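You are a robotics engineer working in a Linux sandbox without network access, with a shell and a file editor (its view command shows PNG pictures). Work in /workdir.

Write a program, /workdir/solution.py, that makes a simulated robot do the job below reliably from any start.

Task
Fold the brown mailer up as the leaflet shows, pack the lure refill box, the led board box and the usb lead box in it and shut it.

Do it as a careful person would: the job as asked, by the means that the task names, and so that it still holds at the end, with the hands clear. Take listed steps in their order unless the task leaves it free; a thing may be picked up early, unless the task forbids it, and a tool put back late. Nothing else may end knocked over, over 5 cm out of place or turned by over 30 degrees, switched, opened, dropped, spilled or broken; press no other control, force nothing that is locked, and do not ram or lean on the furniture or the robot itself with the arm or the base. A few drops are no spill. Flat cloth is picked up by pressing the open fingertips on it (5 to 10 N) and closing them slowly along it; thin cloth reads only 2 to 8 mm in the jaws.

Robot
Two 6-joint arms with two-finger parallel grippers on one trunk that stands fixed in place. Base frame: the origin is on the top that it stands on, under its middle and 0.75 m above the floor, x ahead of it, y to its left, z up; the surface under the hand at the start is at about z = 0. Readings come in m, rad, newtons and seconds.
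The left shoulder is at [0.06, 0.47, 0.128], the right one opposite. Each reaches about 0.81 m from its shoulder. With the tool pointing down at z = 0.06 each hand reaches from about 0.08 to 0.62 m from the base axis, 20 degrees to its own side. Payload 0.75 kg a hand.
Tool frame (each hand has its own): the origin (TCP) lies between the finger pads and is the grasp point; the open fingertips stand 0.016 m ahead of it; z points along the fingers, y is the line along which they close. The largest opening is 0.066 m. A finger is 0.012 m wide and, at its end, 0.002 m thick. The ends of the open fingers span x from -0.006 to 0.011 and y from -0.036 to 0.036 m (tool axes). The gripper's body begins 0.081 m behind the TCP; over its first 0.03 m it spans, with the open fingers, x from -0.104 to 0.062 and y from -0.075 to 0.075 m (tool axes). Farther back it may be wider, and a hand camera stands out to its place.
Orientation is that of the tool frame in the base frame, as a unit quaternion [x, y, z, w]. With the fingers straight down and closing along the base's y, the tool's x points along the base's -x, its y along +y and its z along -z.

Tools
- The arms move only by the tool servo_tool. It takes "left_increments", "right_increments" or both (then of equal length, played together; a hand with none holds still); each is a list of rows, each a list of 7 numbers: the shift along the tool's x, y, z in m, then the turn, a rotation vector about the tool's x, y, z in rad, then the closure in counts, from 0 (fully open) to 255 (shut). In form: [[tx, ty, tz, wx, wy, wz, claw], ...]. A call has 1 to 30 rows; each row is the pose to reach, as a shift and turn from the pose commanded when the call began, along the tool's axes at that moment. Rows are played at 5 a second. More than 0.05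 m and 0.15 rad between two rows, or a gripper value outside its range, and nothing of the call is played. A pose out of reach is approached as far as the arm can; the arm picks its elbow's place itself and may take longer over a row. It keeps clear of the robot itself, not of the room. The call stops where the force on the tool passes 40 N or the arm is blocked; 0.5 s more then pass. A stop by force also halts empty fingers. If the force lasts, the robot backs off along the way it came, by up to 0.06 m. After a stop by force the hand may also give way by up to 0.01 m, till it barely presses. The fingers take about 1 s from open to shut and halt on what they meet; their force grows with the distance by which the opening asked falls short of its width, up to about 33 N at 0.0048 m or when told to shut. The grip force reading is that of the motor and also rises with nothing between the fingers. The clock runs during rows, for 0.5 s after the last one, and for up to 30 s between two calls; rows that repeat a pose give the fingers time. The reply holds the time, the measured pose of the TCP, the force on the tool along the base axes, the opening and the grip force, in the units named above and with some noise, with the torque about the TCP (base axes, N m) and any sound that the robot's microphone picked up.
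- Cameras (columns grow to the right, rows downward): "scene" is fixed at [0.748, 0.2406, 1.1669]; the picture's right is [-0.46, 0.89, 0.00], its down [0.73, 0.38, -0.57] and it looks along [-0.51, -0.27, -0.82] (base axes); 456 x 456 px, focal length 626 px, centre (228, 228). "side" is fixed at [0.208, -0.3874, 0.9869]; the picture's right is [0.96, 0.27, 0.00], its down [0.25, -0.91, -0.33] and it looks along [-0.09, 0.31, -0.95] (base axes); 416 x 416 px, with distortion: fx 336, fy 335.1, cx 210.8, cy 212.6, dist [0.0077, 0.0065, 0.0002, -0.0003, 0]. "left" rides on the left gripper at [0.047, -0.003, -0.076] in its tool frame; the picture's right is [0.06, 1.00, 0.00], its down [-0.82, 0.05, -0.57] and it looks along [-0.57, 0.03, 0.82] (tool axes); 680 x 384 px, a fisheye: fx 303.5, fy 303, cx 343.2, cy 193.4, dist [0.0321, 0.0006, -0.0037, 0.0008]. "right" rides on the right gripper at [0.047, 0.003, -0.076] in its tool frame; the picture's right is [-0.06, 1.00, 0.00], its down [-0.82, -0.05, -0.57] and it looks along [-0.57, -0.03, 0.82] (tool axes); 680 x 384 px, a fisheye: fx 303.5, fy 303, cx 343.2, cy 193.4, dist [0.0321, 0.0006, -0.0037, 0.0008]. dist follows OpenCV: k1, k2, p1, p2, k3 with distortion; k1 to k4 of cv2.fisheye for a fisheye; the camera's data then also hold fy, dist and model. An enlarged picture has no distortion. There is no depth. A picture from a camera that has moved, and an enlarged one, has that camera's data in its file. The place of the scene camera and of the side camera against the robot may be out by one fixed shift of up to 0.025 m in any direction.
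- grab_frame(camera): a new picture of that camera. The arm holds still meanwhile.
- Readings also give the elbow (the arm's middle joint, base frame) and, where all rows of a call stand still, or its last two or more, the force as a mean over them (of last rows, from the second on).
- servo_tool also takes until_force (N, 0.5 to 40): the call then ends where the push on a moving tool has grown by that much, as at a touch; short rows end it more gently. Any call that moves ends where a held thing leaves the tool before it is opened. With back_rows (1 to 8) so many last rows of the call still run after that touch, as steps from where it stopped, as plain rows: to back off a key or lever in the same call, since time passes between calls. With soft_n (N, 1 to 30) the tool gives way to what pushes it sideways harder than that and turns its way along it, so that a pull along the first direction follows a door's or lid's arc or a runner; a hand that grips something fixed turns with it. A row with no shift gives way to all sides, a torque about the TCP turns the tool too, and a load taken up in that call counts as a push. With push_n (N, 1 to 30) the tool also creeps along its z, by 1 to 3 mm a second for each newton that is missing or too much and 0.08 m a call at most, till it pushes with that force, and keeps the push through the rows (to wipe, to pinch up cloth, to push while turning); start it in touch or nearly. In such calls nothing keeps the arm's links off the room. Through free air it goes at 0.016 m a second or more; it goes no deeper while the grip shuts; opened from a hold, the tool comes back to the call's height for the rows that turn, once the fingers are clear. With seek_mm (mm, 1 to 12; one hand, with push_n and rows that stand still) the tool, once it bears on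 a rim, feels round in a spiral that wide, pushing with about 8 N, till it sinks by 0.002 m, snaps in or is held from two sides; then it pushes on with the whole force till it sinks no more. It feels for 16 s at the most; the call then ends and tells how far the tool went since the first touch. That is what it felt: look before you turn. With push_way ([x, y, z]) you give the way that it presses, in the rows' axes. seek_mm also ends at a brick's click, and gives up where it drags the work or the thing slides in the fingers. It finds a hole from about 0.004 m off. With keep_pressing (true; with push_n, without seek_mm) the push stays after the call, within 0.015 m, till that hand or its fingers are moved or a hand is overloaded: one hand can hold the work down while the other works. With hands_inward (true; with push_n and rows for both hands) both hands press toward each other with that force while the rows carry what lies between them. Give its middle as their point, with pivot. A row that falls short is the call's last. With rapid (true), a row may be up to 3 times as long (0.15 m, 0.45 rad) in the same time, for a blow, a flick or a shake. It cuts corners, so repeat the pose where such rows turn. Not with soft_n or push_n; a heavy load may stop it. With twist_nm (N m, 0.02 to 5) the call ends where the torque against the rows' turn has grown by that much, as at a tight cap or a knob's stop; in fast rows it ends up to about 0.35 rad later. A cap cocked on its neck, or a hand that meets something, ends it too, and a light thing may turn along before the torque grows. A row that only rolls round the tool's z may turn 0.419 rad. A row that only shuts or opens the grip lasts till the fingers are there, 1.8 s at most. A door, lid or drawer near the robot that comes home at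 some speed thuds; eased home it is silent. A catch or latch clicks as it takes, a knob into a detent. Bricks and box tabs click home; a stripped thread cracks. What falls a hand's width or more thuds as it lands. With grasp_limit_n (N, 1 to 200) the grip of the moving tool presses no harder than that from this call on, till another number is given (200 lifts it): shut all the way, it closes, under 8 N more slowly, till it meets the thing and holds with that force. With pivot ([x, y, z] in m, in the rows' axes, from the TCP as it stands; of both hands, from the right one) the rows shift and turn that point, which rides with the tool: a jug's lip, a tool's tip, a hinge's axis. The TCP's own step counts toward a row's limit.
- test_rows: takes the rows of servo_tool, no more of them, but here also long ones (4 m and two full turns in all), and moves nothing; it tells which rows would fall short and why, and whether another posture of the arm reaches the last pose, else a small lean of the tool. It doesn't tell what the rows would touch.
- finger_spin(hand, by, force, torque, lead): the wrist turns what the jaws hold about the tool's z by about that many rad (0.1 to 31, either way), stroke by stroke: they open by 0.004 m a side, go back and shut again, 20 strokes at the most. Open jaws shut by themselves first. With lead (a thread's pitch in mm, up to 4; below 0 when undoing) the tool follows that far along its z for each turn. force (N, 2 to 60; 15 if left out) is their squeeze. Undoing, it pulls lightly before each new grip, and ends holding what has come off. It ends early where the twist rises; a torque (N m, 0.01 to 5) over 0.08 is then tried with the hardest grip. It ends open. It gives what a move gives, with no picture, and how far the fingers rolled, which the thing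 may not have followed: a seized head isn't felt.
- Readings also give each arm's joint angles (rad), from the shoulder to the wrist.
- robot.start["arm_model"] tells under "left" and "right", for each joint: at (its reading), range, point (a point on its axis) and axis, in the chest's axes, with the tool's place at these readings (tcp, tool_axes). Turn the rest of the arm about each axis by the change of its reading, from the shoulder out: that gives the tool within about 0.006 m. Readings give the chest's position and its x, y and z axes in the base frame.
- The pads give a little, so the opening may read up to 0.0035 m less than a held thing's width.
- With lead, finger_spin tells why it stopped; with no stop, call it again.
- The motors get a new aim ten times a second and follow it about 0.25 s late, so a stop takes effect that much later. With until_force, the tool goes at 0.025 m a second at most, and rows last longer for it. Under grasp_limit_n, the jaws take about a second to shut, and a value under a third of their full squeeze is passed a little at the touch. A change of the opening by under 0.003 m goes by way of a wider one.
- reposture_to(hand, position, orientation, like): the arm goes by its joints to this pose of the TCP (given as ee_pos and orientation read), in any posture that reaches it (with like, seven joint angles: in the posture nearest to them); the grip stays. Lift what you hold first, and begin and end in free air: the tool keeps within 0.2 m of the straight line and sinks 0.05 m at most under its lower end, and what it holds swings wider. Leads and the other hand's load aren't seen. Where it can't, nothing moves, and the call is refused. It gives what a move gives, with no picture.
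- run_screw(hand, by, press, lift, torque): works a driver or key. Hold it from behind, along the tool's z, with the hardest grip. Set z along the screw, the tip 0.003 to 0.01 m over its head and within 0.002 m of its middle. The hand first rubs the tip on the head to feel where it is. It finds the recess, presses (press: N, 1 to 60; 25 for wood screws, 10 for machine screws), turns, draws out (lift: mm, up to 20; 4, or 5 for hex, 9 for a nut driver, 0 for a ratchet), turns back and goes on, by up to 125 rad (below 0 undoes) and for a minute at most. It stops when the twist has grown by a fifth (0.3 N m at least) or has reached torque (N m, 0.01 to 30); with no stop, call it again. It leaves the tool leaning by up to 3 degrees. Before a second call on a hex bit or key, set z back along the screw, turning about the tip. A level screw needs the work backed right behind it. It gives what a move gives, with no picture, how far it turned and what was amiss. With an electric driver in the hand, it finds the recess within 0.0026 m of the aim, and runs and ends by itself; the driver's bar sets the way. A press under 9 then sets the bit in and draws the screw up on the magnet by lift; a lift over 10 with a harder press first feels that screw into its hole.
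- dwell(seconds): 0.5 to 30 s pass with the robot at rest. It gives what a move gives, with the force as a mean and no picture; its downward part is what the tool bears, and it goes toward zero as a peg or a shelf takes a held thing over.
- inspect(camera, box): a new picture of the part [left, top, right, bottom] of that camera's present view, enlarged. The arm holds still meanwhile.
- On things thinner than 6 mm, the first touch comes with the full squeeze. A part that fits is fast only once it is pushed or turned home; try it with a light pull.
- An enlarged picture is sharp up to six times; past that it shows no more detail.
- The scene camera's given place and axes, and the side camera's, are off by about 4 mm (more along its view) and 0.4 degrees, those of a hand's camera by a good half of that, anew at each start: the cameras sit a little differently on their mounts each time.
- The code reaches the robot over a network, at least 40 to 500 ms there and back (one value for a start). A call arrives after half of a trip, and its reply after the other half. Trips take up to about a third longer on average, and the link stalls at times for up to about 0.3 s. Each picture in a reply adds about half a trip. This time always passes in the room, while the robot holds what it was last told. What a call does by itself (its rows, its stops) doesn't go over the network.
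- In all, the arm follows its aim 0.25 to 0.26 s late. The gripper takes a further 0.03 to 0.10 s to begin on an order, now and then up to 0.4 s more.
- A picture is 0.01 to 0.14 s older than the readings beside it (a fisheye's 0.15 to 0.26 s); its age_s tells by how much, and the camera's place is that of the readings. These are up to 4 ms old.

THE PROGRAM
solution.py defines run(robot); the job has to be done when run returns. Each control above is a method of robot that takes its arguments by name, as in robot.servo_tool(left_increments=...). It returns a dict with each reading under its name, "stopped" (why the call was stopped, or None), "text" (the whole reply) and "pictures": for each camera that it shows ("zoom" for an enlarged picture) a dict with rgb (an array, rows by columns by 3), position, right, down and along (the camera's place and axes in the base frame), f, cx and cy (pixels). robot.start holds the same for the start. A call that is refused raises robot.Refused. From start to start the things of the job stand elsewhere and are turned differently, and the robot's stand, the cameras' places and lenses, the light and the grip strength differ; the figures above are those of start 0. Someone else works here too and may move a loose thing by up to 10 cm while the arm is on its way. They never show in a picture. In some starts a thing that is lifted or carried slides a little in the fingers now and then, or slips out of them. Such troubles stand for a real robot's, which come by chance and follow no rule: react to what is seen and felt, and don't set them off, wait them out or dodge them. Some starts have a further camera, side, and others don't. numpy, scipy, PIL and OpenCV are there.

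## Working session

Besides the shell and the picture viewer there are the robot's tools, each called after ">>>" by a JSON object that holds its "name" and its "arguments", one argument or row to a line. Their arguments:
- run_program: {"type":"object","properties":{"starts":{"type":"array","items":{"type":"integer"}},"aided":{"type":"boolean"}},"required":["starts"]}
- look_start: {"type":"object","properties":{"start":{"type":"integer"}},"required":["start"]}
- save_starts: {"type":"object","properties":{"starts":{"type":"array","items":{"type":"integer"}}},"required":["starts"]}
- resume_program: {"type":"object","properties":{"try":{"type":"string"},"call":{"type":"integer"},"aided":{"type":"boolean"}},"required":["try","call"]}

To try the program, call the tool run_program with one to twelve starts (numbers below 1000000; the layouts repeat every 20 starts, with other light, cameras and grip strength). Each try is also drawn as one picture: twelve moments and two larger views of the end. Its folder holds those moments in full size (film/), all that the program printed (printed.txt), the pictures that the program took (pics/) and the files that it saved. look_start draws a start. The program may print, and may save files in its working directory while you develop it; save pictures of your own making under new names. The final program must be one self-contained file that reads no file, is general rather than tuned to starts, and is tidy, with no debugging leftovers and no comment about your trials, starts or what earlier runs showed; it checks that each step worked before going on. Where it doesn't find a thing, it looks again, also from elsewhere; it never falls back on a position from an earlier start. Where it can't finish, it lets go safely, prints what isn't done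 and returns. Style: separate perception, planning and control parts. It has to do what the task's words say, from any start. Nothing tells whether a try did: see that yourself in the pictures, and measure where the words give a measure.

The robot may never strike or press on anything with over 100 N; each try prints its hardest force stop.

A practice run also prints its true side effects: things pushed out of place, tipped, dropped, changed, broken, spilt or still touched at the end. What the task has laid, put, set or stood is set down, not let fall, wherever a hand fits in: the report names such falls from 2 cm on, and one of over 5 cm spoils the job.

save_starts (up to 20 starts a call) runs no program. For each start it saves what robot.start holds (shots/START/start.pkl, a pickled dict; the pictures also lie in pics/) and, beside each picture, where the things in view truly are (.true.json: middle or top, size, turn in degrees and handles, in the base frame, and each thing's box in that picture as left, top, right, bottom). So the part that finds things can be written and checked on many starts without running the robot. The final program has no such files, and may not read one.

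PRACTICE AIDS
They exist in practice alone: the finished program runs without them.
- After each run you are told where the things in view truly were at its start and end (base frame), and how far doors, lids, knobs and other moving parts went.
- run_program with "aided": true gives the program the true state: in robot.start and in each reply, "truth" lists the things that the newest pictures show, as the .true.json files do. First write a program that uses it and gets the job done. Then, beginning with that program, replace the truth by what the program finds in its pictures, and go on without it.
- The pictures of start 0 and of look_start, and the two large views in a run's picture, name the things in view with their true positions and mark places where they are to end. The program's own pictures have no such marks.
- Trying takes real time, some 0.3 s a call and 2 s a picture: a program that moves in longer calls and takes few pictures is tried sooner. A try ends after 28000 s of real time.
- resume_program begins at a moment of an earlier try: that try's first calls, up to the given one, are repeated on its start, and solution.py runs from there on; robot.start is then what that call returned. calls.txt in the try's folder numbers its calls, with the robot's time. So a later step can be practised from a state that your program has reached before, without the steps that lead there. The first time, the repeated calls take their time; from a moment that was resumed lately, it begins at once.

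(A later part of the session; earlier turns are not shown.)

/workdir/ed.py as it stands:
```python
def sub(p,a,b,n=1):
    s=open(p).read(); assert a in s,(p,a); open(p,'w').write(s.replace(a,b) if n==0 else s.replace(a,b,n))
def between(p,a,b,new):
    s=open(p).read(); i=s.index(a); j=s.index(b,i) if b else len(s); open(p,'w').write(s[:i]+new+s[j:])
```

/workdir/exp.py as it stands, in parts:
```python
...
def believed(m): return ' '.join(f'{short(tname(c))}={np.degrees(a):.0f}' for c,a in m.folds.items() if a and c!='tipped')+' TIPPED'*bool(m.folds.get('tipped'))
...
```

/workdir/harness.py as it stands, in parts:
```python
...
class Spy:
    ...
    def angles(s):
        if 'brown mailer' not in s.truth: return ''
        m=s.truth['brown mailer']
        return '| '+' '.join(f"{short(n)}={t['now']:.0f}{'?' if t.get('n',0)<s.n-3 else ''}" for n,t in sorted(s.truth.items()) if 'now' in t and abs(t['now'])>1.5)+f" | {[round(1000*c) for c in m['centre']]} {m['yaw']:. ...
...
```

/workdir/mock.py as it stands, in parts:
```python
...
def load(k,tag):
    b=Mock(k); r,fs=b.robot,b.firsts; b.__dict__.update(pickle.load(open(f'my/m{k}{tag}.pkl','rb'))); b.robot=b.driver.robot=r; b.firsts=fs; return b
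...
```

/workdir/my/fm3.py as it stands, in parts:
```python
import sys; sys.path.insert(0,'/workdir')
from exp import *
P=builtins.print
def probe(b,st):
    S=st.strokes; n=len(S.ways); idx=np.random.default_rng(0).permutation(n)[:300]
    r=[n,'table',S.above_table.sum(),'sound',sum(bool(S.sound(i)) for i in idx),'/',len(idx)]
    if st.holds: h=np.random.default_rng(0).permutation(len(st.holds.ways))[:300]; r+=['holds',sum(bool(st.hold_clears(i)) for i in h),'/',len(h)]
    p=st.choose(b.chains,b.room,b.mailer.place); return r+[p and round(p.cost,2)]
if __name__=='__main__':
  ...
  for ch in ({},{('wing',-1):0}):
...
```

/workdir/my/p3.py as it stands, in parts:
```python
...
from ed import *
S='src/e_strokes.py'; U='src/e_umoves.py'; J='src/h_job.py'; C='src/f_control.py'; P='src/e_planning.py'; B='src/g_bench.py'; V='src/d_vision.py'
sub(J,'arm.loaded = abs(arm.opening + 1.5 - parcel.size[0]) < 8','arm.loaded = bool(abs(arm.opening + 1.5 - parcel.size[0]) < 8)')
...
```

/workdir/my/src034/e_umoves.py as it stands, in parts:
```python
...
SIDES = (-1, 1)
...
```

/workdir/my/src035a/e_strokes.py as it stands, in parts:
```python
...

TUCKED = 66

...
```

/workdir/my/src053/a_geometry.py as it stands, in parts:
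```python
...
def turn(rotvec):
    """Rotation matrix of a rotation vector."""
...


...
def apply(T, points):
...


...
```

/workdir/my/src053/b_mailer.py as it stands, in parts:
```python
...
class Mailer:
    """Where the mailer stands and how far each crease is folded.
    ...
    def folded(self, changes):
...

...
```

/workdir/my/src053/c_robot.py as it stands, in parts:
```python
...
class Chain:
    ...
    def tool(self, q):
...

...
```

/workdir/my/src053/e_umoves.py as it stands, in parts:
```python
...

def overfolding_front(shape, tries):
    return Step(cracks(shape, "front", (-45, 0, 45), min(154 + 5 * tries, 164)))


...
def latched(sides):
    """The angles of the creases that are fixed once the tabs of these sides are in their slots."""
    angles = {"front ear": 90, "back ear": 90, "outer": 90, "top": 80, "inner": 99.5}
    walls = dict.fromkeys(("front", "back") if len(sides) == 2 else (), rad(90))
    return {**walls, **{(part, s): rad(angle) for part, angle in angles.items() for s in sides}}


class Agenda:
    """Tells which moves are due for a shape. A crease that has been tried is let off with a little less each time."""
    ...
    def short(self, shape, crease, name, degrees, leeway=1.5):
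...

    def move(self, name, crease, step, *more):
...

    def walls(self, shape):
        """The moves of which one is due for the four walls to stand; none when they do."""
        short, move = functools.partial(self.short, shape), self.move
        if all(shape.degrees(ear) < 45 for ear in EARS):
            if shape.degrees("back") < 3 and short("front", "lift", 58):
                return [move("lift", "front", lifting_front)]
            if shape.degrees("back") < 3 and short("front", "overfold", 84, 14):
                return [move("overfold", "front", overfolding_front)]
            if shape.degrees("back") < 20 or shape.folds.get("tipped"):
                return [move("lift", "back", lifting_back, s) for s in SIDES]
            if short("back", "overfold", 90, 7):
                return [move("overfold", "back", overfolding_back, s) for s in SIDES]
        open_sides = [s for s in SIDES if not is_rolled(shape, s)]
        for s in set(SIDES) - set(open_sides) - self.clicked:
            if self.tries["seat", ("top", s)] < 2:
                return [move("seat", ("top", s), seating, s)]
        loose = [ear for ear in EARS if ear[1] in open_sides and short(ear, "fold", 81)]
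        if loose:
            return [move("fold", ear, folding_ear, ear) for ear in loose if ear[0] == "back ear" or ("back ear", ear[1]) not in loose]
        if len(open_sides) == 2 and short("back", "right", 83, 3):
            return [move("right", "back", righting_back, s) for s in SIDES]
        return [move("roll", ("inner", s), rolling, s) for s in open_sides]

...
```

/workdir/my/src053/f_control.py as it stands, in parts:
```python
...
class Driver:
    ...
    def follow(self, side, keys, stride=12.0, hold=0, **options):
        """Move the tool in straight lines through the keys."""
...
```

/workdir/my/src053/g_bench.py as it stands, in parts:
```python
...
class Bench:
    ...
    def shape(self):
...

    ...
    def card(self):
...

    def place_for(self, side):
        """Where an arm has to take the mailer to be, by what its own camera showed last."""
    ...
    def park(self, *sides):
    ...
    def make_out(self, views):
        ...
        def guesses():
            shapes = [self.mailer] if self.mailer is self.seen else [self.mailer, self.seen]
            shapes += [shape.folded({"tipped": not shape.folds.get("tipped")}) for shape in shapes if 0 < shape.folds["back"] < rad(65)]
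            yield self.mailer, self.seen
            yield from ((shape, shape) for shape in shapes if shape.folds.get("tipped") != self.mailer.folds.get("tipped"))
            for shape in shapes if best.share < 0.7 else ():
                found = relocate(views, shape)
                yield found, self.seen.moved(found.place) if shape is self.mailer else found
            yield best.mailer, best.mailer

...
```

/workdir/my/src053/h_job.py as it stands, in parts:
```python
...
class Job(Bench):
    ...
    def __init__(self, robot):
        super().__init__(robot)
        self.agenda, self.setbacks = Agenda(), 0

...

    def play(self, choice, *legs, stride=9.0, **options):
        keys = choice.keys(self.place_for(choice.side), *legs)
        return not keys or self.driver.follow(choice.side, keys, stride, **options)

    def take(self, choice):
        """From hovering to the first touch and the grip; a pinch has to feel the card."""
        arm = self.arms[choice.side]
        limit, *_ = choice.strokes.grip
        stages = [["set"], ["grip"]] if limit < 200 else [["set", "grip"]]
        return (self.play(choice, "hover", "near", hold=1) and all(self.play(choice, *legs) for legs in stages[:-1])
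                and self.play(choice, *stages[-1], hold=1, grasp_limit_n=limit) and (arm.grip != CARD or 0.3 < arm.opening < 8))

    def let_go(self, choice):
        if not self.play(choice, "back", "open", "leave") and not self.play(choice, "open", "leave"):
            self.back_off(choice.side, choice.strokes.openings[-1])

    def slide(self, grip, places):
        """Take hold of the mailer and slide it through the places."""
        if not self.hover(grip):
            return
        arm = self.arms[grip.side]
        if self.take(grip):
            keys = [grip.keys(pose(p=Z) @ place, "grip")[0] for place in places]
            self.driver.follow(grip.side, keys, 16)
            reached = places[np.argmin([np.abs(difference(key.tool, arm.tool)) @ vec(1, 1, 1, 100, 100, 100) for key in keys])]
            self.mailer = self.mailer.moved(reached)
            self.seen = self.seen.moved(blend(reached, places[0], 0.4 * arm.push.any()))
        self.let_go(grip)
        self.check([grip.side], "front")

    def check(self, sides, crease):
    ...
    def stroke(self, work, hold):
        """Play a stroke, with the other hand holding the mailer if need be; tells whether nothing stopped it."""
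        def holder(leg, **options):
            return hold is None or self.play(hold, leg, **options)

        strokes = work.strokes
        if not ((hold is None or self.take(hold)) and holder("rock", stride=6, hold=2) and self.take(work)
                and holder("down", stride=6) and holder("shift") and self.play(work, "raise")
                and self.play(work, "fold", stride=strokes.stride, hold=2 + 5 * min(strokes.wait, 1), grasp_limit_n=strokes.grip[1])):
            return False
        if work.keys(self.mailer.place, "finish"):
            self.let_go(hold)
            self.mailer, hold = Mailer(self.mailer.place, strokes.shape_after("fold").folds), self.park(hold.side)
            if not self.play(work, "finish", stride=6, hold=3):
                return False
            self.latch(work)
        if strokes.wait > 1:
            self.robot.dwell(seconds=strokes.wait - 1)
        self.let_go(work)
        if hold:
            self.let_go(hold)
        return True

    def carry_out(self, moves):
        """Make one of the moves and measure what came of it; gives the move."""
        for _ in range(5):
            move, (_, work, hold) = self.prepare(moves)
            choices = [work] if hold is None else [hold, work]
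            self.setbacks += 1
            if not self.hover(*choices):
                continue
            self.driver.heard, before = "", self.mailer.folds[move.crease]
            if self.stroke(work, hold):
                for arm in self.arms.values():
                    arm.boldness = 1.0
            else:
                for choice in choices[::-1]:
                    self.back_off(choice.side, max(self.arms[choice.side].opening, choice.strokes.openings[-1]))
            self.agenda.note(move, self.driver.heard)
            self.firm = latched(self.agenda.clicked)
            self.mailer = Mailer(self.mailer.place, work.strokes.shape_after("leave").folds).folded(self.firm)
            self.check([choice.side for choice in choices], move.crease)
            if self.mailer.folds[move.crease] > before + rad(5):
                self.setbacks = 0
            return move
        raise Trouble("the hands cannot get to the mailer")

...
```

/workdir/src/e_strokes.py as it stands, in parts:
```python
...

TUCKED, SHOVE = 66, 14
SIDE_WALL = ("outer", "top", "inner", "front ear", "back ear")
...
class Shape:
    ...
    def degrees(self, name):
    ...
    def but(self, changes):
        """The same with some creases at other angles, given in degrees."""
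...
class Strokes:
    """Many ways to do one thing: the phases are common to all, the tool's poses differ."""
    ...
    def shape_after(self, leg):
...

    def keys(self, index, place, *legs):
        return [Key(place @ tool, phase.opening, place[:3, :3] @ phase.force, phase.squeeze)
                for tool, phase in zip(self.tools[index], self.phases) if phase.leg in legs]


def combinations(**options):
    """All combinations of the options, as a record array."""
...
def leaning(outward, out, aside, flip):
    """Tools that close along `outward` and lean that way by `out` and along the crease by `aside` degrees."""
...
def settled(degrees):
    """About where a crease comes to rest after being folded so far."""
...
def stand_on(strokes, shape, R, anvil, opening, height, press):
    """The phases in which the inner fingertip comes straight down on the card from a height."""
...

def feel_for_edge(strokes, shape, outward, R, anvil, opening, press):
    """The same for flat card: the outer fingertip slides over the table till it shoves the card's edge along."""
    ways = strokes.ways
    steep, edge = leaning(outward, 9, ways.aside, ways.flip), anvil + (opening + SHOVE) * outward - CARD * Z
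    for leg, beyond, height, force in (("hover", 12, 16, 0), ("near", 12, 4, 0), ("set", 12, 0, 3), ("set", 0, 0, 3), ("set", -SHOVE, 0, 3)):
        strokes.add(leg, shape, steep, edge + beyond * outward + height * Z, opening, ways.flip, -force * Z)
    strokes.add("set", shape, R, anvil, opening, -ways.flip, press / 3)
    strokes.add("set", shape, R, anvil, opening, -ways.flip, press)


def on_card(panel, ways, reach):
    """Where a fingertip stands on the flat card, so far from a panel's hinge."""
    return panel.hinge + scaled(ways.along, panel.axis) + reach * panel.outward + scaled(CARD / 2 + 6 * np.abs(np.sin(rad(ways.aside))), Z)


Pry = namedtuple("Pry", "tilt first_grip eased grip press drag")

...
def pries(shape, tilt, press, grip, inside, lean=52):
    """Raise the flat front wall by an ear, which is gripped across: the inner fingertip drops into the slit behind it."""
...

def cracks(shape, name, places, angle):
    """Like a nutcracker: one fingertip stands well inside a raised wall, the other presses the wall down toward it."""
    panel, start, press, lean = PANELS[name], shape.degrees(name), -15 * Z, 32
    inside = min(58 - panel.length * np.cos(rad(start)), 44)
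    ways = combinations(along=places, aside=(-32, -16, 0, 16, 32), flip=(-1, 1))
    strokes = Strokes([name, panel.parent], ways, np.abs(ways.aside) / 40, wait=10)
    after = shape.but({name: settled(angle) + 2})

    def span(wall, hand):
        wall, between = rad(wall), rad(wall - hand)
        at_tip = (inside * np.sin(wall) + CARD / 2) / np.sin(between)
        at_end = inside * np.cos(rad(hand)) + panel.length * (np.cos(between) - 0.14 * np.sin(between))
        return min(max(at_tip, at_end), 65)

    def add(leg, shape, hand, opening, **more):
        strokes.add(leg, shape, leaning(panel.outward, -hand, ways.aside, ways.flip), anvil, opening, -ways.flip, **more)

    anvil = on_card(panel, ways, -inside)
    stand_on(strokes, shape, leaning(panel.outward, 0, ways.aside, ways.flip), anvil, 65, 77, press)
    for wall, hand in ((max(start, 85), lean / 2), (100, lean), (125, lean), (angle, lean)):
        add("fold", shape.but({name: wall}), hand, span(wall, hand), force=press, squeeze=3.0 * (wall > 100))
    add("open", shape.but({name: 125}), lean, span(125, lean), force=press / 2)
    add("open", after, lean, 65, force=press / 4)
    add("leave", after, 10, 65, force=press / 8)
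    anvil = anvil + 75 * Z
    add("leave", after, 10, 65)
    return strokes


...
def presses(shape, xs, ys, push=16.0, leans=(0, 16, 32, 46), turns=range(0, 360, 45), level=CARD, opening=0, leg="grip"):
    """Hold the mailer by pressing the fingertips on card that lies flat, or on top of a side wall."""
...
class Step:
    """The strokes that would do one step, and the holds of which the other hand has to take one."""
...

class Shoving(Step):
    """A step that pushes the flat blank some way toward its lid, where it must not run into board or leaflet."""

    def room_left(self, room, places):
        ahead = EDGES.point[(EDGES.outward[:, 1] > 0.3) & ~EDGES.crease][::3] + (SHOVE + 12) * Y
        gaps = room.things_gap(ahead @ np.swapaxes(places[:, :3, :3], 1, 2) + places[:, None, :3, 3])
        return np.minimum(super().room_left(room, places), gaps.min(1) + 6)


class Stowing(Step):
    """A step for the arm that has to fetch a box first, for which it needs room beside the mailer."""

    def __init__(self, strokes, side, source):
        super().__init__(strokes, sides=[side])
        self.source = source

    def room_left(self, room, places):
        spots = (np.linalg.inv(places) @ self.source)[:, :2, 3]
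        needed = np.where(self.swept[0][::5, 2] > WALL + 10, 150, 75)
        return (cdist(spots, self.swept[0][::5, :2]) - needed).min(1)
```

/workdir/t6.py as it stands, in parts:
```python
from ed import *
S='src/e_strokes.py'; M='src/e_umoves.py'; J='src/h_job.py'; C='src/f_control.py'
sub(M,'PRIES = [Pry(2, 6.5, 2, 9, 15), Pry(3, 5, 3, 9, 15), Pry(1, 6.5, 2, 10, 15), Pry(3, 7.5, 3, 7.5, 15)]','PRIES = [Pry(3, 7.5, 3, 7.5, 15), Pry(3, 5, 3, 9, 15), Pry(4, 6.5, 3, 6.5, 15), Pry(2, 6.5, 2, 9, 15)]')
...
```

```bash
cd /workdir; cat ed.py; cat src/d_vision.py | sed -n '/^class Sight/,/^def relocate/p'; grep -n "^def \|^class \|^Sight" src/d_vision.py
```

```text
def sub(p,a,b,n=1):
    s=open(p).read(); assert a in s,(p,a); open(p,'w').write(s.replace(a,b) if n==0 else s.replace(a,b,n))
def between(p,a,b,new):
    s=open(p).read(); i=s.index(a); j=s.index(b,i) if b else len(s); open(p,'w').write(s[:i]+new+s[j:])
class Sight(namedtuple("Sight", "mailer share doubts slips")):
    def doubtful(self, creases):
        return [name for name in creases if self.doubts[name] > 9]


def measure(views, expected, before, firm=()):
    """Fit the mailer's place and folds to the views; it is as expected, as it was before, or somewhere between.

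    A crease whose panels are not met is tried at other angles, unless it is one of the firm ones.
    The doubts tell by how many degrees each may be off, the slips how far each camera is from where it was believed.
    """
    angles, earlier = (vec(*(mailer.folds[name] for name in CREASES)) for mailer in (expected, before))
    back = inverse(expected.place) @ before.place
    change = np.concatenate([back[:2, 3], [heading(back)], earlier - angles, np.zeros(5 * len(views))])
    swung = CARRIES[1:, 1:].T @ np.abs(earlier - angles) > 0.3
    loose = 0.003 + 0.02 * np.minimum(10 * np.abs(angles), 1 + np.abs(angles)) + 0.03 * swung
    spread = np.concatenate([[5, 5, 0.03], loose, np.tile([0.002, 0.002, 1.5, 1.5, 1.5], len(views))])
    spread += np.minimum(0.3 * np.abs(change), 3 * spread + 0.2)
    poses, cuts = [view.pose for view in views], [3, 3 + len(CREASES)]
    free = np.array([name not in firm for name in CREASES])
    spread[cuts[0]:cuts[1]][~free], change[cuts[0]:cuts[1]][~free] = 0.001, 0

    def unpack(x):
        shift, bends, errors = np.split(x, cuts)
        return (expected.moved(expected.place @ planar(*shift)).folded(dict(zip(CREASES, np.maximum(angles + bends, -0.9)))),
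                [camera @ pose(turn([*error[:2], 0]), error[2:]) for camera, error in zip(poses, errors.reshape(-1, 5))])

    def missed(fit):
        return (fit.met < 0.45 * fit.due - 4)[1:] & free

    def tried_elsewhere(fit, crease):
        carried, axis = CARRIES[1 + crease], np.eye(len(spread))[3 + crease]
        now = angles[crease] + fit.x[3 + crease]
        turns = rad(np.arange(-42, 43, 7)) if carried.sum() > 3 else rad(np.arange(-35, 130, 15)) - now
        trials = [fit_outline(views, lambda y: unpack(fit.x + y * axis), np.ones(1), (14, 7, 3), vec(angle)) for angle in turns]
        best = max(trials, key=lambda trial: (trial.met - 0.3 * trial.due) @ carried)
        wider = np.maximum(spread, 0.5 * axis)
        found = fit_outline(views, unpack, wider, (9, 5, 3, 2.5), fit.x + best.x * axis, centre)
        shown = found.met @ carried > max(0.5 * found.due @ carried, fit.met @ carried + 4)
        return (found, wider) if shown and found.merit > fit.merit + 3 else (fit, spread)

    centres = [share * change for share in (0, 0.4, 1)[:3 if change.any() else 1]]
    rivals = [fit_outline(views, unpack, spread, narrowing(18), centre, centre) for centre in centres]
    fit, centre = max(zip(rivals, centres), key=lambda rival: rival[0].merit - 4 * rival[1].any())
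    for crease, carried in enumerate(CARRIES[1:] if fit.share > 0.4 else ()):
        if missed(fit)[crease] or free[crease] and fit.met @ carried < 0.5 * fit.due @ carried - 8:
            fit, spread = tried_elsewhere(fit, crease)
    deviations = np.degrees(np.sqrt(np.split(np.diag(fit.covariance), cuts)[1]))
    for rival in rivals:
        if rival.merit > fit.merit - 5:
            deviations = np.maximum(deviations, np.degrees(np.abs(np.split(rival.x - fit.x, cuts)[1])) / 5)
    (mailer, cameras), slips = unpack(fit.x), {}
    for view, camera, believed in zip(views, cameras, poses):
        view.pose, slips[view.source] = camera, (camera - believed)[:3, 3]
    mailer = mailer.folded({name: 0.0 for name in CREASES if abs(mailer.folds[name]) < rad(2.5)})
    return Sight(mailer, fit.share, dict(zip(CREASES, np.where(missed(fit), 90, 3 * deviations))), slips)


# ---- Calibration of arms and cameras against the flat blank ----

Sighting = namedtuple("Sighting", "source read_q read_pose relative weights")
TIP_CORNERS = np.array([(7.6, -33.3, TIP), (7.6, 33.3, TIP)])
FIXED_SPREAD = vec(12, 12, 12, .006, .006, .006)
SIGHTING_NOISE = vec(.4, .4, .4, .0012, .0012, .0012)


def find_tips(view, mount):
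    """The pixels of the far corners of the open fingertips in a hand camera's view."""
    found = []
    for expected, inward in zip(view.project(TIP_CORNERS, mount), (1, -1)):
        window = expected + np.stack(np.meshgrid(*[np.arange(-22, 22, 0.25)] * 2), -1)
        grey = view.sample(view.rgb.mean(2), window)
        finger = np.percentile(grey, 6)
        level = min((finger + np.percentile(grey, 65)) / 2, 1.5 * finger + 15)
        _, regions = cv2.connectedComponents((grey < level).astype(np.uint8))
        dark = window[regions == np.bincount(regions[grey <= finger]).argmax()]
        found.append(dark[np.argsort(dark @ vec(inward, -1))[-6:]].mean(0))
    return np.array(found)


class Calibration:
    """The errors of both arms and of the fixed cameras, as far as the sightings tell them."""

    SPREADS = {"left": Chain.SPREAD, "right": Chain.SPREAD, "scene": FIXED_SPREAD, "side": FIXED_SPREAD}

    def __init__(self):
        self.errors = {source: 0 * spread for source, spread in self.SPREADS.items()}
        self.sightings = []
        self.lenses, self.tips = {}, {side: [] for side in SHOULDERS}

    def camera(self, shot, errors=None):
        errors = (errors or self.errors)[shot.source]
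        if shot.source in SHOULDERS:
            return Chain(shot.source, errors).camera(shot.read_q, shot.read_pose)
        return nudged(shot.read_pose, errors)

    def count(self, source):
        return sum(sighting.source == source for sighting in self.sightings)

    def sight(self, view, blank):
        """Fit one view of the flat blank and keep what it tells; gives the fit."""
        guess, rough = self.camera(view), self.count(view.source) < 3
        spread = vec(10, 10, 10, .07, .07, .07) * (1 if rough else 0.5)
        if view.source in SHOULDERS:
            reach, mount = 30, inverse(Chain(view.source).tool(view.read_q)) @ view.read_pose
            self.lenses[view.source] = view, mount
            self.tips[view.source].append(find_tips(view, mount))
        else:
            reach, spread = 16, vec(12, 12, 12, .012, .012, .012)

        def unpack(x):
            return blank, [nudged(guess, x)]

        fit = fit_best([view], unpack, spread, likely_starts([view], unpack, spread, 200 if rough else 40, reach), reach)
        if fit.share > 0.7 and fit.met.sum() > 50:
            weights = np.linalg.cholesky(np.linalg.inv(fit.covariance + np.diag(SIGHTING_NOISE ** 2))).T
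            self.sightings.append(Sighting(view.source, view.read_q, view.read_pose, inverse(blank.place) @ view.pose, weights))
        return fit

    def solve(self, blank):
        """Adjust all errors and the blank's place to the sightings; gives the blank."""
        spread = np.concatenate([*self.SPREADS.values(), [20, 20, 0.05]])
        cuts = np.cumsum([len(s) for s in self.SPREADS.values()])

        def unpack(z):
            *errors, (x, y, yaw) = np.split(z * spread, cuts)
            return dict(zip(self.SPREADS, errors)), nudged(blank.place, vec(x, y, 0, 0, 0, yaw))

        def misses(z):
            errors, place = unpack(z)
            blanks = [s.weights @ difference(self.camera(s, errors), place @ s.relative) for s in self.sightings]
            tips = [2 * (view.project(TIP_CORNERS, nudged(mount, errors[side][12:])) - np.median(self.tips[side], 0)).ravel()
                    for side, (view, mount) in self.lenses.items()]
            return np.concatenate([z, *blanks, *tips])

        start = np.concatenate([*self.errors.values(), np.zeros(3)]) / spread
        self.errors, place = unpack(optimize.least_squares(misses, start, loss="soft_l1", f_scale=3, max_nfev=8).x)
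        return blank.moved(place)


# ---- The things on the table, found by pairs of spots that differ in a known way ----

Pattern = namedtuple("Pattern", "layer high low facing", defaults=(Z,))
Parcel = namedtuple("Parcel", "name size tint")
Found = namedtuple("Found", "score place")

BOARD_SIZE, LEAFLET_SIZE, LEAFLET_RUN = vec(130, 280, 12), vec(420, 193, 265), 134.0
PARCELS = [Parcel("lure refill box", vec(46, 75, 16), vec(-0.25, 0.97)),
           Parcel("led board box", vec(50, 70, 16), vec(-0.65, -0.76)),
           Parcel("usb lead box", vec(42, 80, 17), vec(-0.99, 0.12))]


def contrast(view, pattern, places):
    """For each place, from -1 to 1, how much the pattern's high spots exceed its low spots in the view."""
    layer = np.where(view.usable > 0, pattern.layer(view), np.nan).astype(np.float32)
    spots, scores = np.vstack([pattern.high, pattern.low]).astype(np.float32), []
    for part in np.array_split(places.astype(np.float32), len(places) // 2000 + 1):
        points = (part[:, :3, :3].reshape(-1, 3) @ spots.T).reshape(len(part), 3, -1).swapaxes(1, 2) + part[:, None, :3, 3]
        high, low = np.split(view.sample(layer, view.project(points), np.nan), 2, 1)
        scores.append(np.nansum(np.clip((high - low) / 0.22, -1, 1) - 0.4, 1) / (0.6 * len(pattern.high)))
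    faced = np.sum(places[:, :3, :3] @ pattern.facing * unit(view.pose[:3, 3] - places[:, :3, 3]), 1) > 0.15
    return np.maximum(np.concatenate(scores), 0) * faced


def place_grid(xs, ys, degrees):
    x, y, yaw = (grid.ravel() for grid in np.meshgrid(xs, ys, rad(degrees)))
    return stack_poses(spin(2, yaw), np.column_stack([x, y, 0 * x]))


def best_place(views, pattern_for, places, stride, swivel):
    """The place, among these and near the best of them, at which the views show the pattern best."""
    patterns, rng = [pattern_for(view) for view in views], np.random.default_rng(0)
    for kept, share in ((40, 0.5), (12, 0.3), (8, 0.15), (8, 0)):
        scores = sum(contrast(view, pattern, places) for view, pattern in zip(views, patterns) if len(pattern.high))
        best = np.argsort(-scores)[:kept]
        if not share:
            steps = np.array([difference(places[best[0]], place) for place in places[best]])
            alike = np.linalg.norm(steps * vec(1, 1, 1, 0, 0, 100), axis=1) < 3 * stride
            return Found(scores[best[0]], nudged(places[best[0]], np.median(steps[alike], 0)))
        x, y, yaw = rng.normal(0, share, (3, 40, 1)) * (np.arange(40) > 0)[:, None]
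        places = (places[best] @ stack_poses(spin(2, yaw * rad(swivel)), stride * np.stack([x, y, 0 * x], -1))).reshape(-1, 4, 4)


def rim_spots(half, gap, height, count):
    """Spots that lie so far outside a rectangle (inside if negative), so many to a side."""
    shares = (np.arange(count) + 0.5) / count * 2 - 1
    return np.array([(*spot, height) for s in (-1, 1) for share in shares
                     for spot in ((s * (half[0] + gap), share * half[1]), (share * half[0], s * (half[1] + gap)))])


def beyond_blank(xy):
    return np.min([panel.beyond(xy) for panel in PANELS.values()], 0)


def find_blank(views):
    outside = EDGES.point + 16 * EDGES.outward
    rim = np.flatnonzero(beyond_blank(outside[:, :2]) > 12)[::7]
    pattern = Pattern(lambda view: view.brown, (EDGES.point - 14 * EDGES.outward)[rim], outside[rim])
    places = place_grid(np.arange(-100, 500, 22), np.arange(-400, 401, 22), np.arange(0, 360, 7.5))
    return best_place(views, lambda view: pattern, places, 22, 7.5)


def relocate(views, mailer):
7:class View:
80:def make_edges(spacing=5.0):
104:def first_hit(frames, eye, targets):
120:def outline_in(view, frames):
148:def find_steps(view, outline, reach):
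169:class Fit(namedtuple("Fit", "x covariance met due")):
181:def fit_outline(views, unpack, spread, reaches, start, centre=0):
223:def agreement(views, mailer, cameras, blur):
236:def narrowing(reach):
240:def fit_best(views, unpack, spread, starts, reach):
253:def likely_starts(views, unpack, spread, count, reach):
260:class Sight(namedtuple("Sight", "mailer share doubts slips")):
265:def measure(views, expected, before, firm=()):
320:Sighting = namedtuple("Sighting", "source read_q read_pose relative weights")
326:def find_tips(view, mount):
340:class Calibration:
412:def contrast(view, pattern, places):
424:def place_grid(xs, ys, degrees):
429:def best_place(views, pattern_for, places, stride, swivel):
443:def rim_spots(half, gap, height, count):
450:def beyond_blank(xy):
454:def find_blank(views):
462:def relocate(views, mailer):
478:def find_board(views, blank):
490:def find_leaflet(views, blank):
506:def find_parcel(views, parcel, near, reach, support):
```

```bash
cd /workdir; cp -r src my/src054; cat > my/e1.py <<'E'
import sys; sys.path.insert(0,'/workdir')
from ed import *
p='src/e_strokes.py'
sub(p,'TUCKED, SHOVE = 66, 14','TUCKED = 66')
between(p,'def feel_for_edge','def on_card','')
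between(p,'Pry = namedtuple','def cracks','''def pries(shape, s, tilt, press, inside):
    """Raise the flat front wall by an ear, which is gripped across: the inner fingertip drops into the slit behind it.

    That fingertip is set down so far inside the slit, with the hand tilted outward by some degrees.
    """
    panel, press, slit, width, lean = PANELS["front"], -press * Z, 3.8, 56.4, 48
    ways = combinations(along=(-s * 103, -s * 112), aside=(-32, -16, 0, 16, 32), flip=(-1, 1))
    costs = np.abs(ways.aside) / 40 + (np.abs(ways.along) - 103) / 20
    strokes = Strokes(["front", "floor", ("front ear", s), ("outer", s)], ways, costs, grip=(16, 22), stride=3)
    R, inner = leaning(-Y, tilt, ways.aside, ways.flip), -ways.flip

    def add(leg, angle, opening, back=0.0, **more):
        rolled = turn(panel.axis * rad(angle)) @ R
        point = on_card(panel, ways, slit * np.cos(rad(angle))) + (slit * np.sin(rad(angle)) - 1) * Z
        strokes.add(leg, shape.but({"front": angle}), rolled, point - back * rolled[..., 2], opening, inner, **more)

    stand_on(strokes, shape, R, on_card(panel, ways, slit - inside), OPEN, 16, press)
    for leg, angle in [("grip", 0)] * 4 + [("fold", angle) for angle in np.linspace(0, lean, 6)]:
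        add(leg, angle, width, force=press, squeeze=14)
    add("back", settled(lean), width, force=press / 3, squeeze=14)
    for leg, opening, back in (("open", 62, 0), ("open", 62, 0), ("leave", 62, 8), ("leave", OPEN, 34)):
        add(leg, settled(lean), opening, back)
    return strokes


def scissors(shape, name, places, lean, grip):
    """One fingertip stands on a raised panel's crease while the other grips its end; then the hand rolls over.

    A panel that already stands steeply slides up the finger as the jaws shut, till it is pinched.
    """
    panel, start, press = PANELS[name], shape.degrees(name), -15 * Z
    length, steep = panel.length, start > 32
    seat = max(length * np.cos(rad(start)) - 59.5, -0.8)
    after = shape.but({name: settled(lean + (78 if steep else start))})

    def span(lead):
        return max(length * (np.cos(rad(lead)) - 0.15 * np.sin(rad(lead))) - seat, 2)

    def add(leg, angle):
        lead = start + (90 - start) * steep * angle / lean
        turned, rolled = shape.but({name: lead + angle}), turn(panel.axis * rad(angle)) @ R
        point = anvil + 2.3 * np.sin(rad(angle)) * Z
        strokes.add(leg, turned, rolled, point, span(lead), inner, press, 12)
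        return turned, rolled, point, span(lead)

    ways = combinations(along=places, aside=(-32, -16, 0, 16, 32), flip=(-1, 1))
    strokes = Strokes([name, panel.parent], ways, np.abs(ways.aside) / 40, grip=(grip, grip), stride=9 if steep else 3)
    R, inner, anvil = leaning(panel.outward, 0, ways.aside, ways.flip), -ways.flip, on_card(panel, ways, seat)
    stand_on(strokes, shape, R, anvil, min(span(start) + 22, 65), 14 + length * np.sin(rad(start)), press)
    add("grip", 0)
    add("fold", lean / 3)
    add("fold", lean * 2 / 3)
    turned, R, point, opening = add("fold", lean)
    strokes.add("open", turned, R, point, opening, inner, press / 3)
    strokes.add("open", turned, R, point, OPEN, inner, press / 3)
    strokes.add("leave", after, R, point + 3 * Z, OPEN, inner)
    strokes.add("leave", after, R, point + 10 * Z - (50 if steep else 25) * R[..., 2], OPEN, inner)
    return strokes


''')
sub(p,'''    def keys(self, index, place, *legs):
        return [Key(''','''    def left_at(self, leg):
        """The shape in which the card comes to rest if the stroke is broken off in this leg."""
        first, reached = self.phases[0].shape, self.shape_after(leg)
        return first.but({name: max(settled(reached.degrees(name)), first.degrees(name)) for name in CREASES})

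    def keys(self, index, place, *legs):
        return [Key(''')
between(p,'class Shoving','class Stowing','')
p='src/e_umoves.py'
between(p,'PRIES = ','def overfolding_front','''def prying_front(shape, tries, s):
    """The other hand keeps the blank down, as the slit clings to the fingertip."""
    holds = presses(shape, s * vec(-50, 0, 50, 130), (-30, 0, 30), 12, (0, 20, 40), range(0, 360, 60))
    holds.costs += np.abs(holds.ways.x - s * 100) / 400
    return Step(pries(shape, s, *[(1.5, 10, 5), (2.5, 13, 7), (0.5, 10, 4)][tries % 3]), holds)


def lifting_front(shape, tries):
    """The fingers keep off the front wall's notch."""
    return Step(scissors(shape, "front", (-62, -30, 30, 62), *((45, 25) if shape.degrees("front") > 32 else (52, 16))))


''')
sub(p,'''            if shape.degrees("back") < 3 and short("front", "lift", 58):''','''            if shape.degrees("front") < 6:
                return [move("pry up", "front", prying_front, s) for s in SIDES]
            if shape.degrees("back") < 3 and short("front", "lift", 58):''')
sub(p,'''    walls = dict.fromkeys(("front", "back") if len(sides) == 2 else (), rad(90))
    return {**walls, **{(part, s): rad(angle) for part, angle in angles.items() for s in sides}}''','''    return {(part, s): rad(angle) for part, angle in angles.items() for s in sides}''')
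p='src/g_bench.py'
sub(p,'[self.mailer, self.seen]\n','[self.mailer, self.seen.folded(self.firm)]\n')
p='src/h_job.py'
sub(p,'self.agenda, self.setbacks = Agenda(), 0','self.agenda, self.setbacks, self.legs = Agenda(), 0, {}')
between(p,'    def play(self, choice','    def let_go','''    def play(self, choice, *legs, stride=9.0, **options):
        keys = choice.keys(self.place_for(choice.side), *legs)
        if keys:
            self.legs[choice.side] = legs[-1]
        return not keys or self.driver.follow(choice.side, keys, stride, **options)

    def bear(self, choice, leg):
        """Where a hand that presses down has met the card higher or lower than believed, let it press anew from there."""
        arm = self.arms[choice.side]
        for _ in range(3 if arm.push[2] < -8 else 0):
            height = apply(arm.tool, TIP * Z)[2] - apply(arm.chain.tool(arm.wanted), TIP * Z)[2]
            if abs(height) < 1.5:
                break
            self.slips[choice.side] = self.slips.get(choice.side, 0) - height * Z
            if not self.driver.follow(choice.side, choice.keys(self.place_for(choice.side), leg)[-1:], hold=1):
                return False
        return True

    def take(self, choice):
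        """From hovering to the first touch and the grip; a pinch has to feel the card."""
        arm, limit = self.arms[choice.side], choice.strokes.grip[0]
        if not self.play(choice, "hover", "near", hold=1):
            return False
        if limit < 200:
            gripped = self.play(choice, "set") and self.bear(choice, "set") and self.play(choice, "grip", hold=1, grasp_limit_n=limit)
        else:
            gripped = self.play(choice, "set", "grip", hold=1, grasp_limit_n=limit) and self.bear(choice, "grip")
        return gripped and (arm.grip != CARD or 0.3 < arm.opening < 8)

''')
sub(p,'''            self.mailer, hold = Mailer(self.mailer.place, strokes.shape_after("fold").folds), self.park(hold.side)
''','''            self.mailer, self.seen = (Mailer(self.mailer.place, shape.folds) for shape in (strokes.shape_after("fold"), strokes.left_at("fold")))
            hold = self.park(hold.side)
''')
sub(p,'''            if self.stroke(work, hold):
                for arm''','''            if self.stroke(work, hold):
                after = work.strokes.shape_after("leave")
                for arm''')
sub(p,'''            else:
                for choice in choices[::-1]:''','''            else:
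                after = work.strokes.left_at(self.legs[work.side])
                for choice in choices[::-1]:''')
sub(p,'Mailer(self.mailer.place, work.strokes.shape_after("leave").folds).folded','Mailer(self.mailer.place, after.folds).folded')
sub(p,'self.driver.heard, before = "", self.mailer.folds[move.crease]','self.driver.heard, self.legs[work.side], before = "", "hover", self.mailer.folds[move.crease]')
E
python3 my/e1.py; sed -n '/^def cracks/,/^def slip_under/p' src/e_strokes.py; for s in 29 30 34; do grep "^==" runs/053_start$s/out.txt | tail -1 | cut -c1-330;  W=200 ./lg 053 $s | grep BAD | tail -2; done
```

```text
def cracks(shape, name, places, angle):
    """Like a nutcracker: one fingertip stands well inside a raised wall, the other presses the wall down toward it."""
    panel, start, press, lean = PANELS[name], shape.degrees(name), -15 * Z, 32
    inside = min(58 - panel.length * np.cos(rad(start)), 44)
    ways = combinations(along=places, aside=(-32, -16, 0, 16, 32), flip=(-1, 1))
    strokes = Strokes([name, panel.parent], ways, np.abs(ways.aside) / 40, wait=10)
    after = shape.but({name: settled(angle) + 2})

    def span(wall, hand):
        wall, between = rad(wall), rad(wall - hand)
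        at_tip = (inside * np.sin(wall) + CARD / 2) / np.sin(between)
        at_end = inside * np.cos(rad(hand)) + panel.length * (np.cos(between) - 0.14 * np.sin(between))
        return min(max(at_tip, at_end), 65)

    def add(leg, shape, hand, opening, **more):
        strokes.add(leg, shape, leaning(panel.outward, -hand, ways.aside, ways.flip), anvil, opening, -ways.flip, **more)

    anvil = on_card(panel, ways, -inside)
    stand_on(strokes, shape, leaning(panel.outward, 0, ways.aside, ways.flip), anvil, 65, 77, press)
    for wall, hand in ((max(start, 85), lean / 2), (100, lean), (125, lean), (angle, lean)):
        add("fold", shape.but({name: wall}), hand, span(wall, hand), force=press, squeeze=3.0 * (wall > 100))
    add("open", shape.but({name: 125}), lean, span(125, lean), force=press / 2)
    add("open", after, lean, 65, force=press / 4)
    add("leave", after, 10, 65, force=press / 8)
    anvil = anvil + 75 * Z
    add("leave", after, 10, 65)
    return strokes


def pinches(shape, name, places, course, asides=range(-45, 46, 15), thickness=CARD):
    """Pinch a panel's end and lead it through a course of legs, shapes and forces."""
    panel, depth, wide = PANELS[name], 23 - thickness, thickness + 23
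    ways = combinations(along=places, aside=asides, flip=(-1, 1))
    strokes = Strokes([name] if thickness == CARD else [(part, name[1]) for part in SIDE_WALL], ways, np.abs(ways.aside) / 60)
    held, grasp = leaning(panel.outward, 90, ways.aside, ways.flip), (name, panel.length - depth, ways.along, (thickness - CARD) / 2)
    R, spot = shape.way(name, held), shape.at(*grasp)
    strokes.add("hover", shape, R, spot - scaled(depth - 2 + 26 / np.cos(rad(ways.aside)), R[..., 2]), wide, touching=False)
    strokes.add("near", shape, R, spot, wide)
    for leg, led, force in [("grip", shape, NO_FORCE), *course]:
        R, spot = led.way(name, held), led.at(*grasp)
        strokes.add(leg, led, R, spot, thickness, force=force, squeeze=9)
    strokes.add("open", led, R, spot, wide + 10)
    strokes.add("leave", led, R, spot - 45 * R[..., 2], wide + 10)
    return strokes


def then_straddle(strokes, shape, push):
    """Go on from pinches of the front wall: the outer finger stays against it, and the inner comes down on the floor."""
    del strokes.phases[-2:], strokes.poses[-2:]
    ways = strokes.ways
    R, anvil = leaning(-Y, 0, ways.aside, ways.flip), on_card(PANELS["front"], ways, -61)
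    for leg, ahead, height, share in (("shift", 4, 40, 0), ("shift", 1, 8, 0), ("shift", 0, 0, 0.3), ("shift", 0, 0, 1),
                                      ("leave", 3, 5, 0), ("leave", 14, 40, 0), ("leave", 14, 80, 0)):
        strokes.add(leg, shape, R, anvil - ahead * Y - scaled(height / -R[:, 2, 2], R[..., 2]), OPEN, -ways.flip, -share * push * Z)
    return strokes


def slip_under(strokes, shape, R, tip, aside):
== END FW=90 BW=90 TF=-23 LFE=90 LBE=90 LOW=90 LWT=80 LIW=99 RFE=90 RBE=90 RLW=24 ROW=90 RWT=80 RIW=100 call 458 t=1522 cpu=609 @14:22:00 | BW=84 FW=89 LBE=90 LFE=90 LIW=98 LOW=90 LWT=81 RBE=90? RFE=90? RIW=99? RLW=77 ROW=90? RWT=81? | [268, -9, 2] 54 t0
  [439] seen sh0.64 mv [-3.5  2.9  0.3] BAD BW=90/84 TF=-26/-0 RLW=25/77 L~90 LLW~90 RLW~90
  [457] seen sh0.63 mv [-3.7  3.2  0.4] BAD BW=90/84 TF=-25/-0 RLW=22/77 L~90 TF~90 LLW~90 RLW~90
== END FW=90 BW=90 LFE=90 LBE=90 LOW=90 LWT=80 LIW=100 RFE=90 RBE=90 RLW=65 ROW=90 RWT=80 RIW=100 call 534 t=1537 cpu=470 @14:21:50 | BW=84 FW=89 LBE=90 LFE=90 LIW=99 LOW=90 LWT=80 RBE=90? RFE=90 RIW=99 RLW=66 ROW=90? RWT=80 | [216, -131, 2] 97 t0
  [515] seen sh0.63 mv [-1.4  2.6  0.4] BAD RFE=96/90 RLW=29/66 ROW=44/90 RWT=0/80 RIW=0/99
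  [533] seen sh0.65 mv [-2.7  3.5  0.4] BAD RFE=96/90 ROW=44/90 RWT=0/80 RIW=0/99
== END FW=90 BW=90 TF=-24 LFE=90 LBE=90 LOW=90 LWT=80 LIW=99 RFE=90 RBE=90 RLW=60 ROW=90 RWT=80 RIW=100 call 460 t=1281 cpu=544 @14:15:04 | BW=84 FW=89 LBE=90 LFE=90 LIW=99 LOW=90 LWT=80 RBE=90 RFE=90? RIW=99? RLW=77 ROW=90? RWT=80 | [252, 37, 2] 51 t0
  [441] seen sh0.64 mv [-0.9  0.4  0.2] BAD BW=90/84 TF=-23/0 RLW=63/77 L~90 LLW~90 RLW~90
  [459] seen sh0.62 mv [-3.   1.6  0.1] BAD BW=90/84 TF=-23/0 RLW=64/77 L~90 LLW~90 RLW~90
```

```bash
cd /workdir; cat > my/fm5.py <<'E'
import sys; sys.path.insert(0,'/workdir'); sys.path.insert(0,'/workdir/my')
from fm3 import *
for f in ('053_start26/st/221','053_start37/st/250'):
    b,_=pickle.load(open(f'runs/{f}.pkl','rb')); P(believed(b.mailer),xyt(b.mailer.place))
    for mv in b.agenda.walls(b.shape):
      for ch in ({},{'front':82},{'back':85},{'back':85,'front':82},{('back ear',1):70,('back ear',-1):70}):
        P(mv,ch,*probe(b,mv.step(b.shape.but(ch))))
E
python3 my/fm5.py; cat my/fm4.py; W=330 ./sm 053 26 | tail -8;  W=330 ./sm 053 37 | tail -9
```

```text
FW=66 BW=73 LBE=92 RBE=90 [ 242.5 -140.3  -48.8]
fold the left front ear {} 24 table 0 sound 0 / 24 holds 62 / 300 None
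fold the left front ear {'front': 82} 24 table 14 sound 14 / 24 holds 39 / 300 None
fold the left front ear {'back': 85} 24 table 0 sound 0 / 24 holds 36 / 300 None
fold the left front ear {'back': 85, 'front': 82} 24 table 14 sound 14 / 24 holds 26 / 300 None
fold the left front ear {('back ear', 1): 70, ('back ear', -1): 70} 24 table 0 sound 0 / 24 holds 65 / 300 None
fold the right front ear {} 24 table 0 sound 0 / 24 holds 56 / 300 None
fold the right front ear {'front': 82} 24 table 14 sound 14 / 24 holds 34 / 300 2.6
fold the right front ear {'back': 85} 24 table 0 sound 0 / 24 holds 28 / 300 None
fold the right front ear {'back': 85, 'front': 82} 24 table 14 sound 14 / 24 holds 19 / 300 2.61
fold the right front ear {('back ear', 1): 70, ('back ear', -1): 70} 24 table 0 sound 0 / 24 holds 57 / 300 None
FW=68 BW=55 LFE=93 LBE=81 LLW=22 RBE=94 [ 218.3   61.5 -160.8]
fold the right front ear {} 24 table 2 sound 2 / 24 holds 77 / 300 None
fold the right front ear {'front': 82} 24 table 14 sound 14 / 24 holds 64 / 300 None
fold the right front ear {'back': 85} 24 table 2 sound 2 / 24 holds 18 / 300 None
fold the right front ear {'back': 85, 'front': 82} 24 table 14 sound 14 / 24 holds 16 / 300 None
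fold the right front ear {('back ear', 1): 70, ('back ear', -1): 70} 24 table 2 sound 2 / 24 holds 78 / 300 None
import sys; sys.path.insert(0,'/workdir/my')
from fm3 import *
b,_=pickle.load(open('runs/052_start0/st/214.pkl','rb'))
def why(S,i):
    out={}
    for k,(tool,ph) in enumerate(zip(S.tools[i],S.phases)):
        pts,pan=ph.shape.cloud; g=hand_distances(tool,ph.opening,pts)
        if ph.touching: g[:len(FINGERS),S.touches[pan]]=np.inf
        g=g-S.MARGINS[:,None]; j=np.unravel_index(g.argmin(),g.shape); out[k]=(round(float(g.min())),k,ph.leg,short(tname(NAMES[pan[j[1]]])) if pan[j[1]] else 'F',int(j[0]))
    return min(out.values())
for ch in ({},{'back':85,'front':80},{'back':85,'front':80,('back ear',-1):-15},{'back':85,'front':80,('back ear',-1):0},{'back':91,'front':80,('back ear',-1):-18}):
    S=folding_ear(b.shape.but(ch),0,('back ear',-1)).strokes; idx=np.flatnonzero(S.above_table)
    w=sorted((why(S,i),S.ways[i].tolist()) for i in idx)
    P(ch,[sum(x[0][0]>=-d for x in w) for d in (0,3,6,12,20)],Counter(x[0][2:4] for x in w[:100]).most_common(4)); P('   ',w[:3])
 slide R:-40,0,-1 [ 97.3 -181. 51.7] -> [257.3 -81. 161.7] 14 
lift, back 1.22 R:150,52,45,0,0 L:60,-24,-1 =143 t=299 BW=39 FW=82 @246,-72 161 
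 slide R:40,0,1 [241.8 -73.9 160.7] -> [ 221.8 -213.9 -59.3] 15 
overfold, back 1.75 L:120,68,270,0.5,0 R:x=158,y=0,0,40,0 =172 t=376 BW=93 FW=69 LBE=-28 RBE=-28 @227,-220 -60 
 slide R:-40,0,1 [ 224.3 -220.3 -59.8] -> [ 264.3 -120.3 150.2] 16 
fold, back ear, -1 1.34 R:150,58,270,0.3,0 L:x=45,y=-20,270,16,0 =194 t=428 BW=78 FW=66 LBE=92 RBE=-28 @266,-120 151 
 slide R:-40,30,1 [ 261.8 -120. 150.6] -> [ 241.8 -140. -49.4] 18 
fold, back ear, 1 1.41 R:15,51,180,0.3,20 L:x=-125,y=-20,90,0,180 =221 t=487 BW=72 FW=67 LBE=92 RBE=90 @245,-141 -49 Held up: the arms cannot get at the mailer to fold the left front ear. Held up: the arms cannot get at the mailer to fold the left front ear. Held up: the arms cannot get at the mailer to fold the left front ear. 
 slide L:-40,0,1 [207.6 220.5 170.1] -> [ 247.6 300.5 -109.9] 9 
overfold, back 1.96 L:150,38,45,0,0 R:x=158,y=0,330,40,180 TEXT 177 [r14 l F 42 N [177] fold STOPPED l tip [-56.5 10.7 40.7] =182 t=352 BW=83 FW=74 @219,306 -100 
 slide L:-40,0,-1 [219.3 305.3 -99.9] -> [ 359.3 205.3 -109.9] 8 
fold, back ear, -1 1.23 L:165,44,180,0.3,20 R:x=150,y=-20,0,16,180 =206 t=407 BW=51 FW=73 LBE=82 LLW=22 @361,199 -111 
 slide L:40,0,-1 [ 359.5 198.5 -111.3] -> [259.5 138.5 -81.3] 8 
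fold, back ear, 1 1.45 R:15,51,135,0.3,0 L:x=-45,y=0,270,32,0 =228 t=456 BW=54 FW=72 LBE=81 LLW=22 RBE=94 @259,141 -81 
 slide L:40,0,-1 [257.1 141. -81. ] -> [ 217.1 61. -161. ] 9 
fold, front ear, -1 0.18 L:60,0,1 R:x=45,y=0,180,0,180 =250 t=506 BW=54 FW=67 LBE=81 LFE=92 LLW=22 RBE=94 @220,62 -161 
 slide L:-40,0,-1 [ 218.3 61.5 -160.8] -> [138.3 161.5 -10.8] 16 Held up: the arms cannot get at the mailer to fold the right front ear. Held up: the arms cannot get at the mailer to fold the right front ear. Held up: the arms cannot get at the mailer to fold the right front ear. Held up: the arms cannot get at the mailer to fol
```

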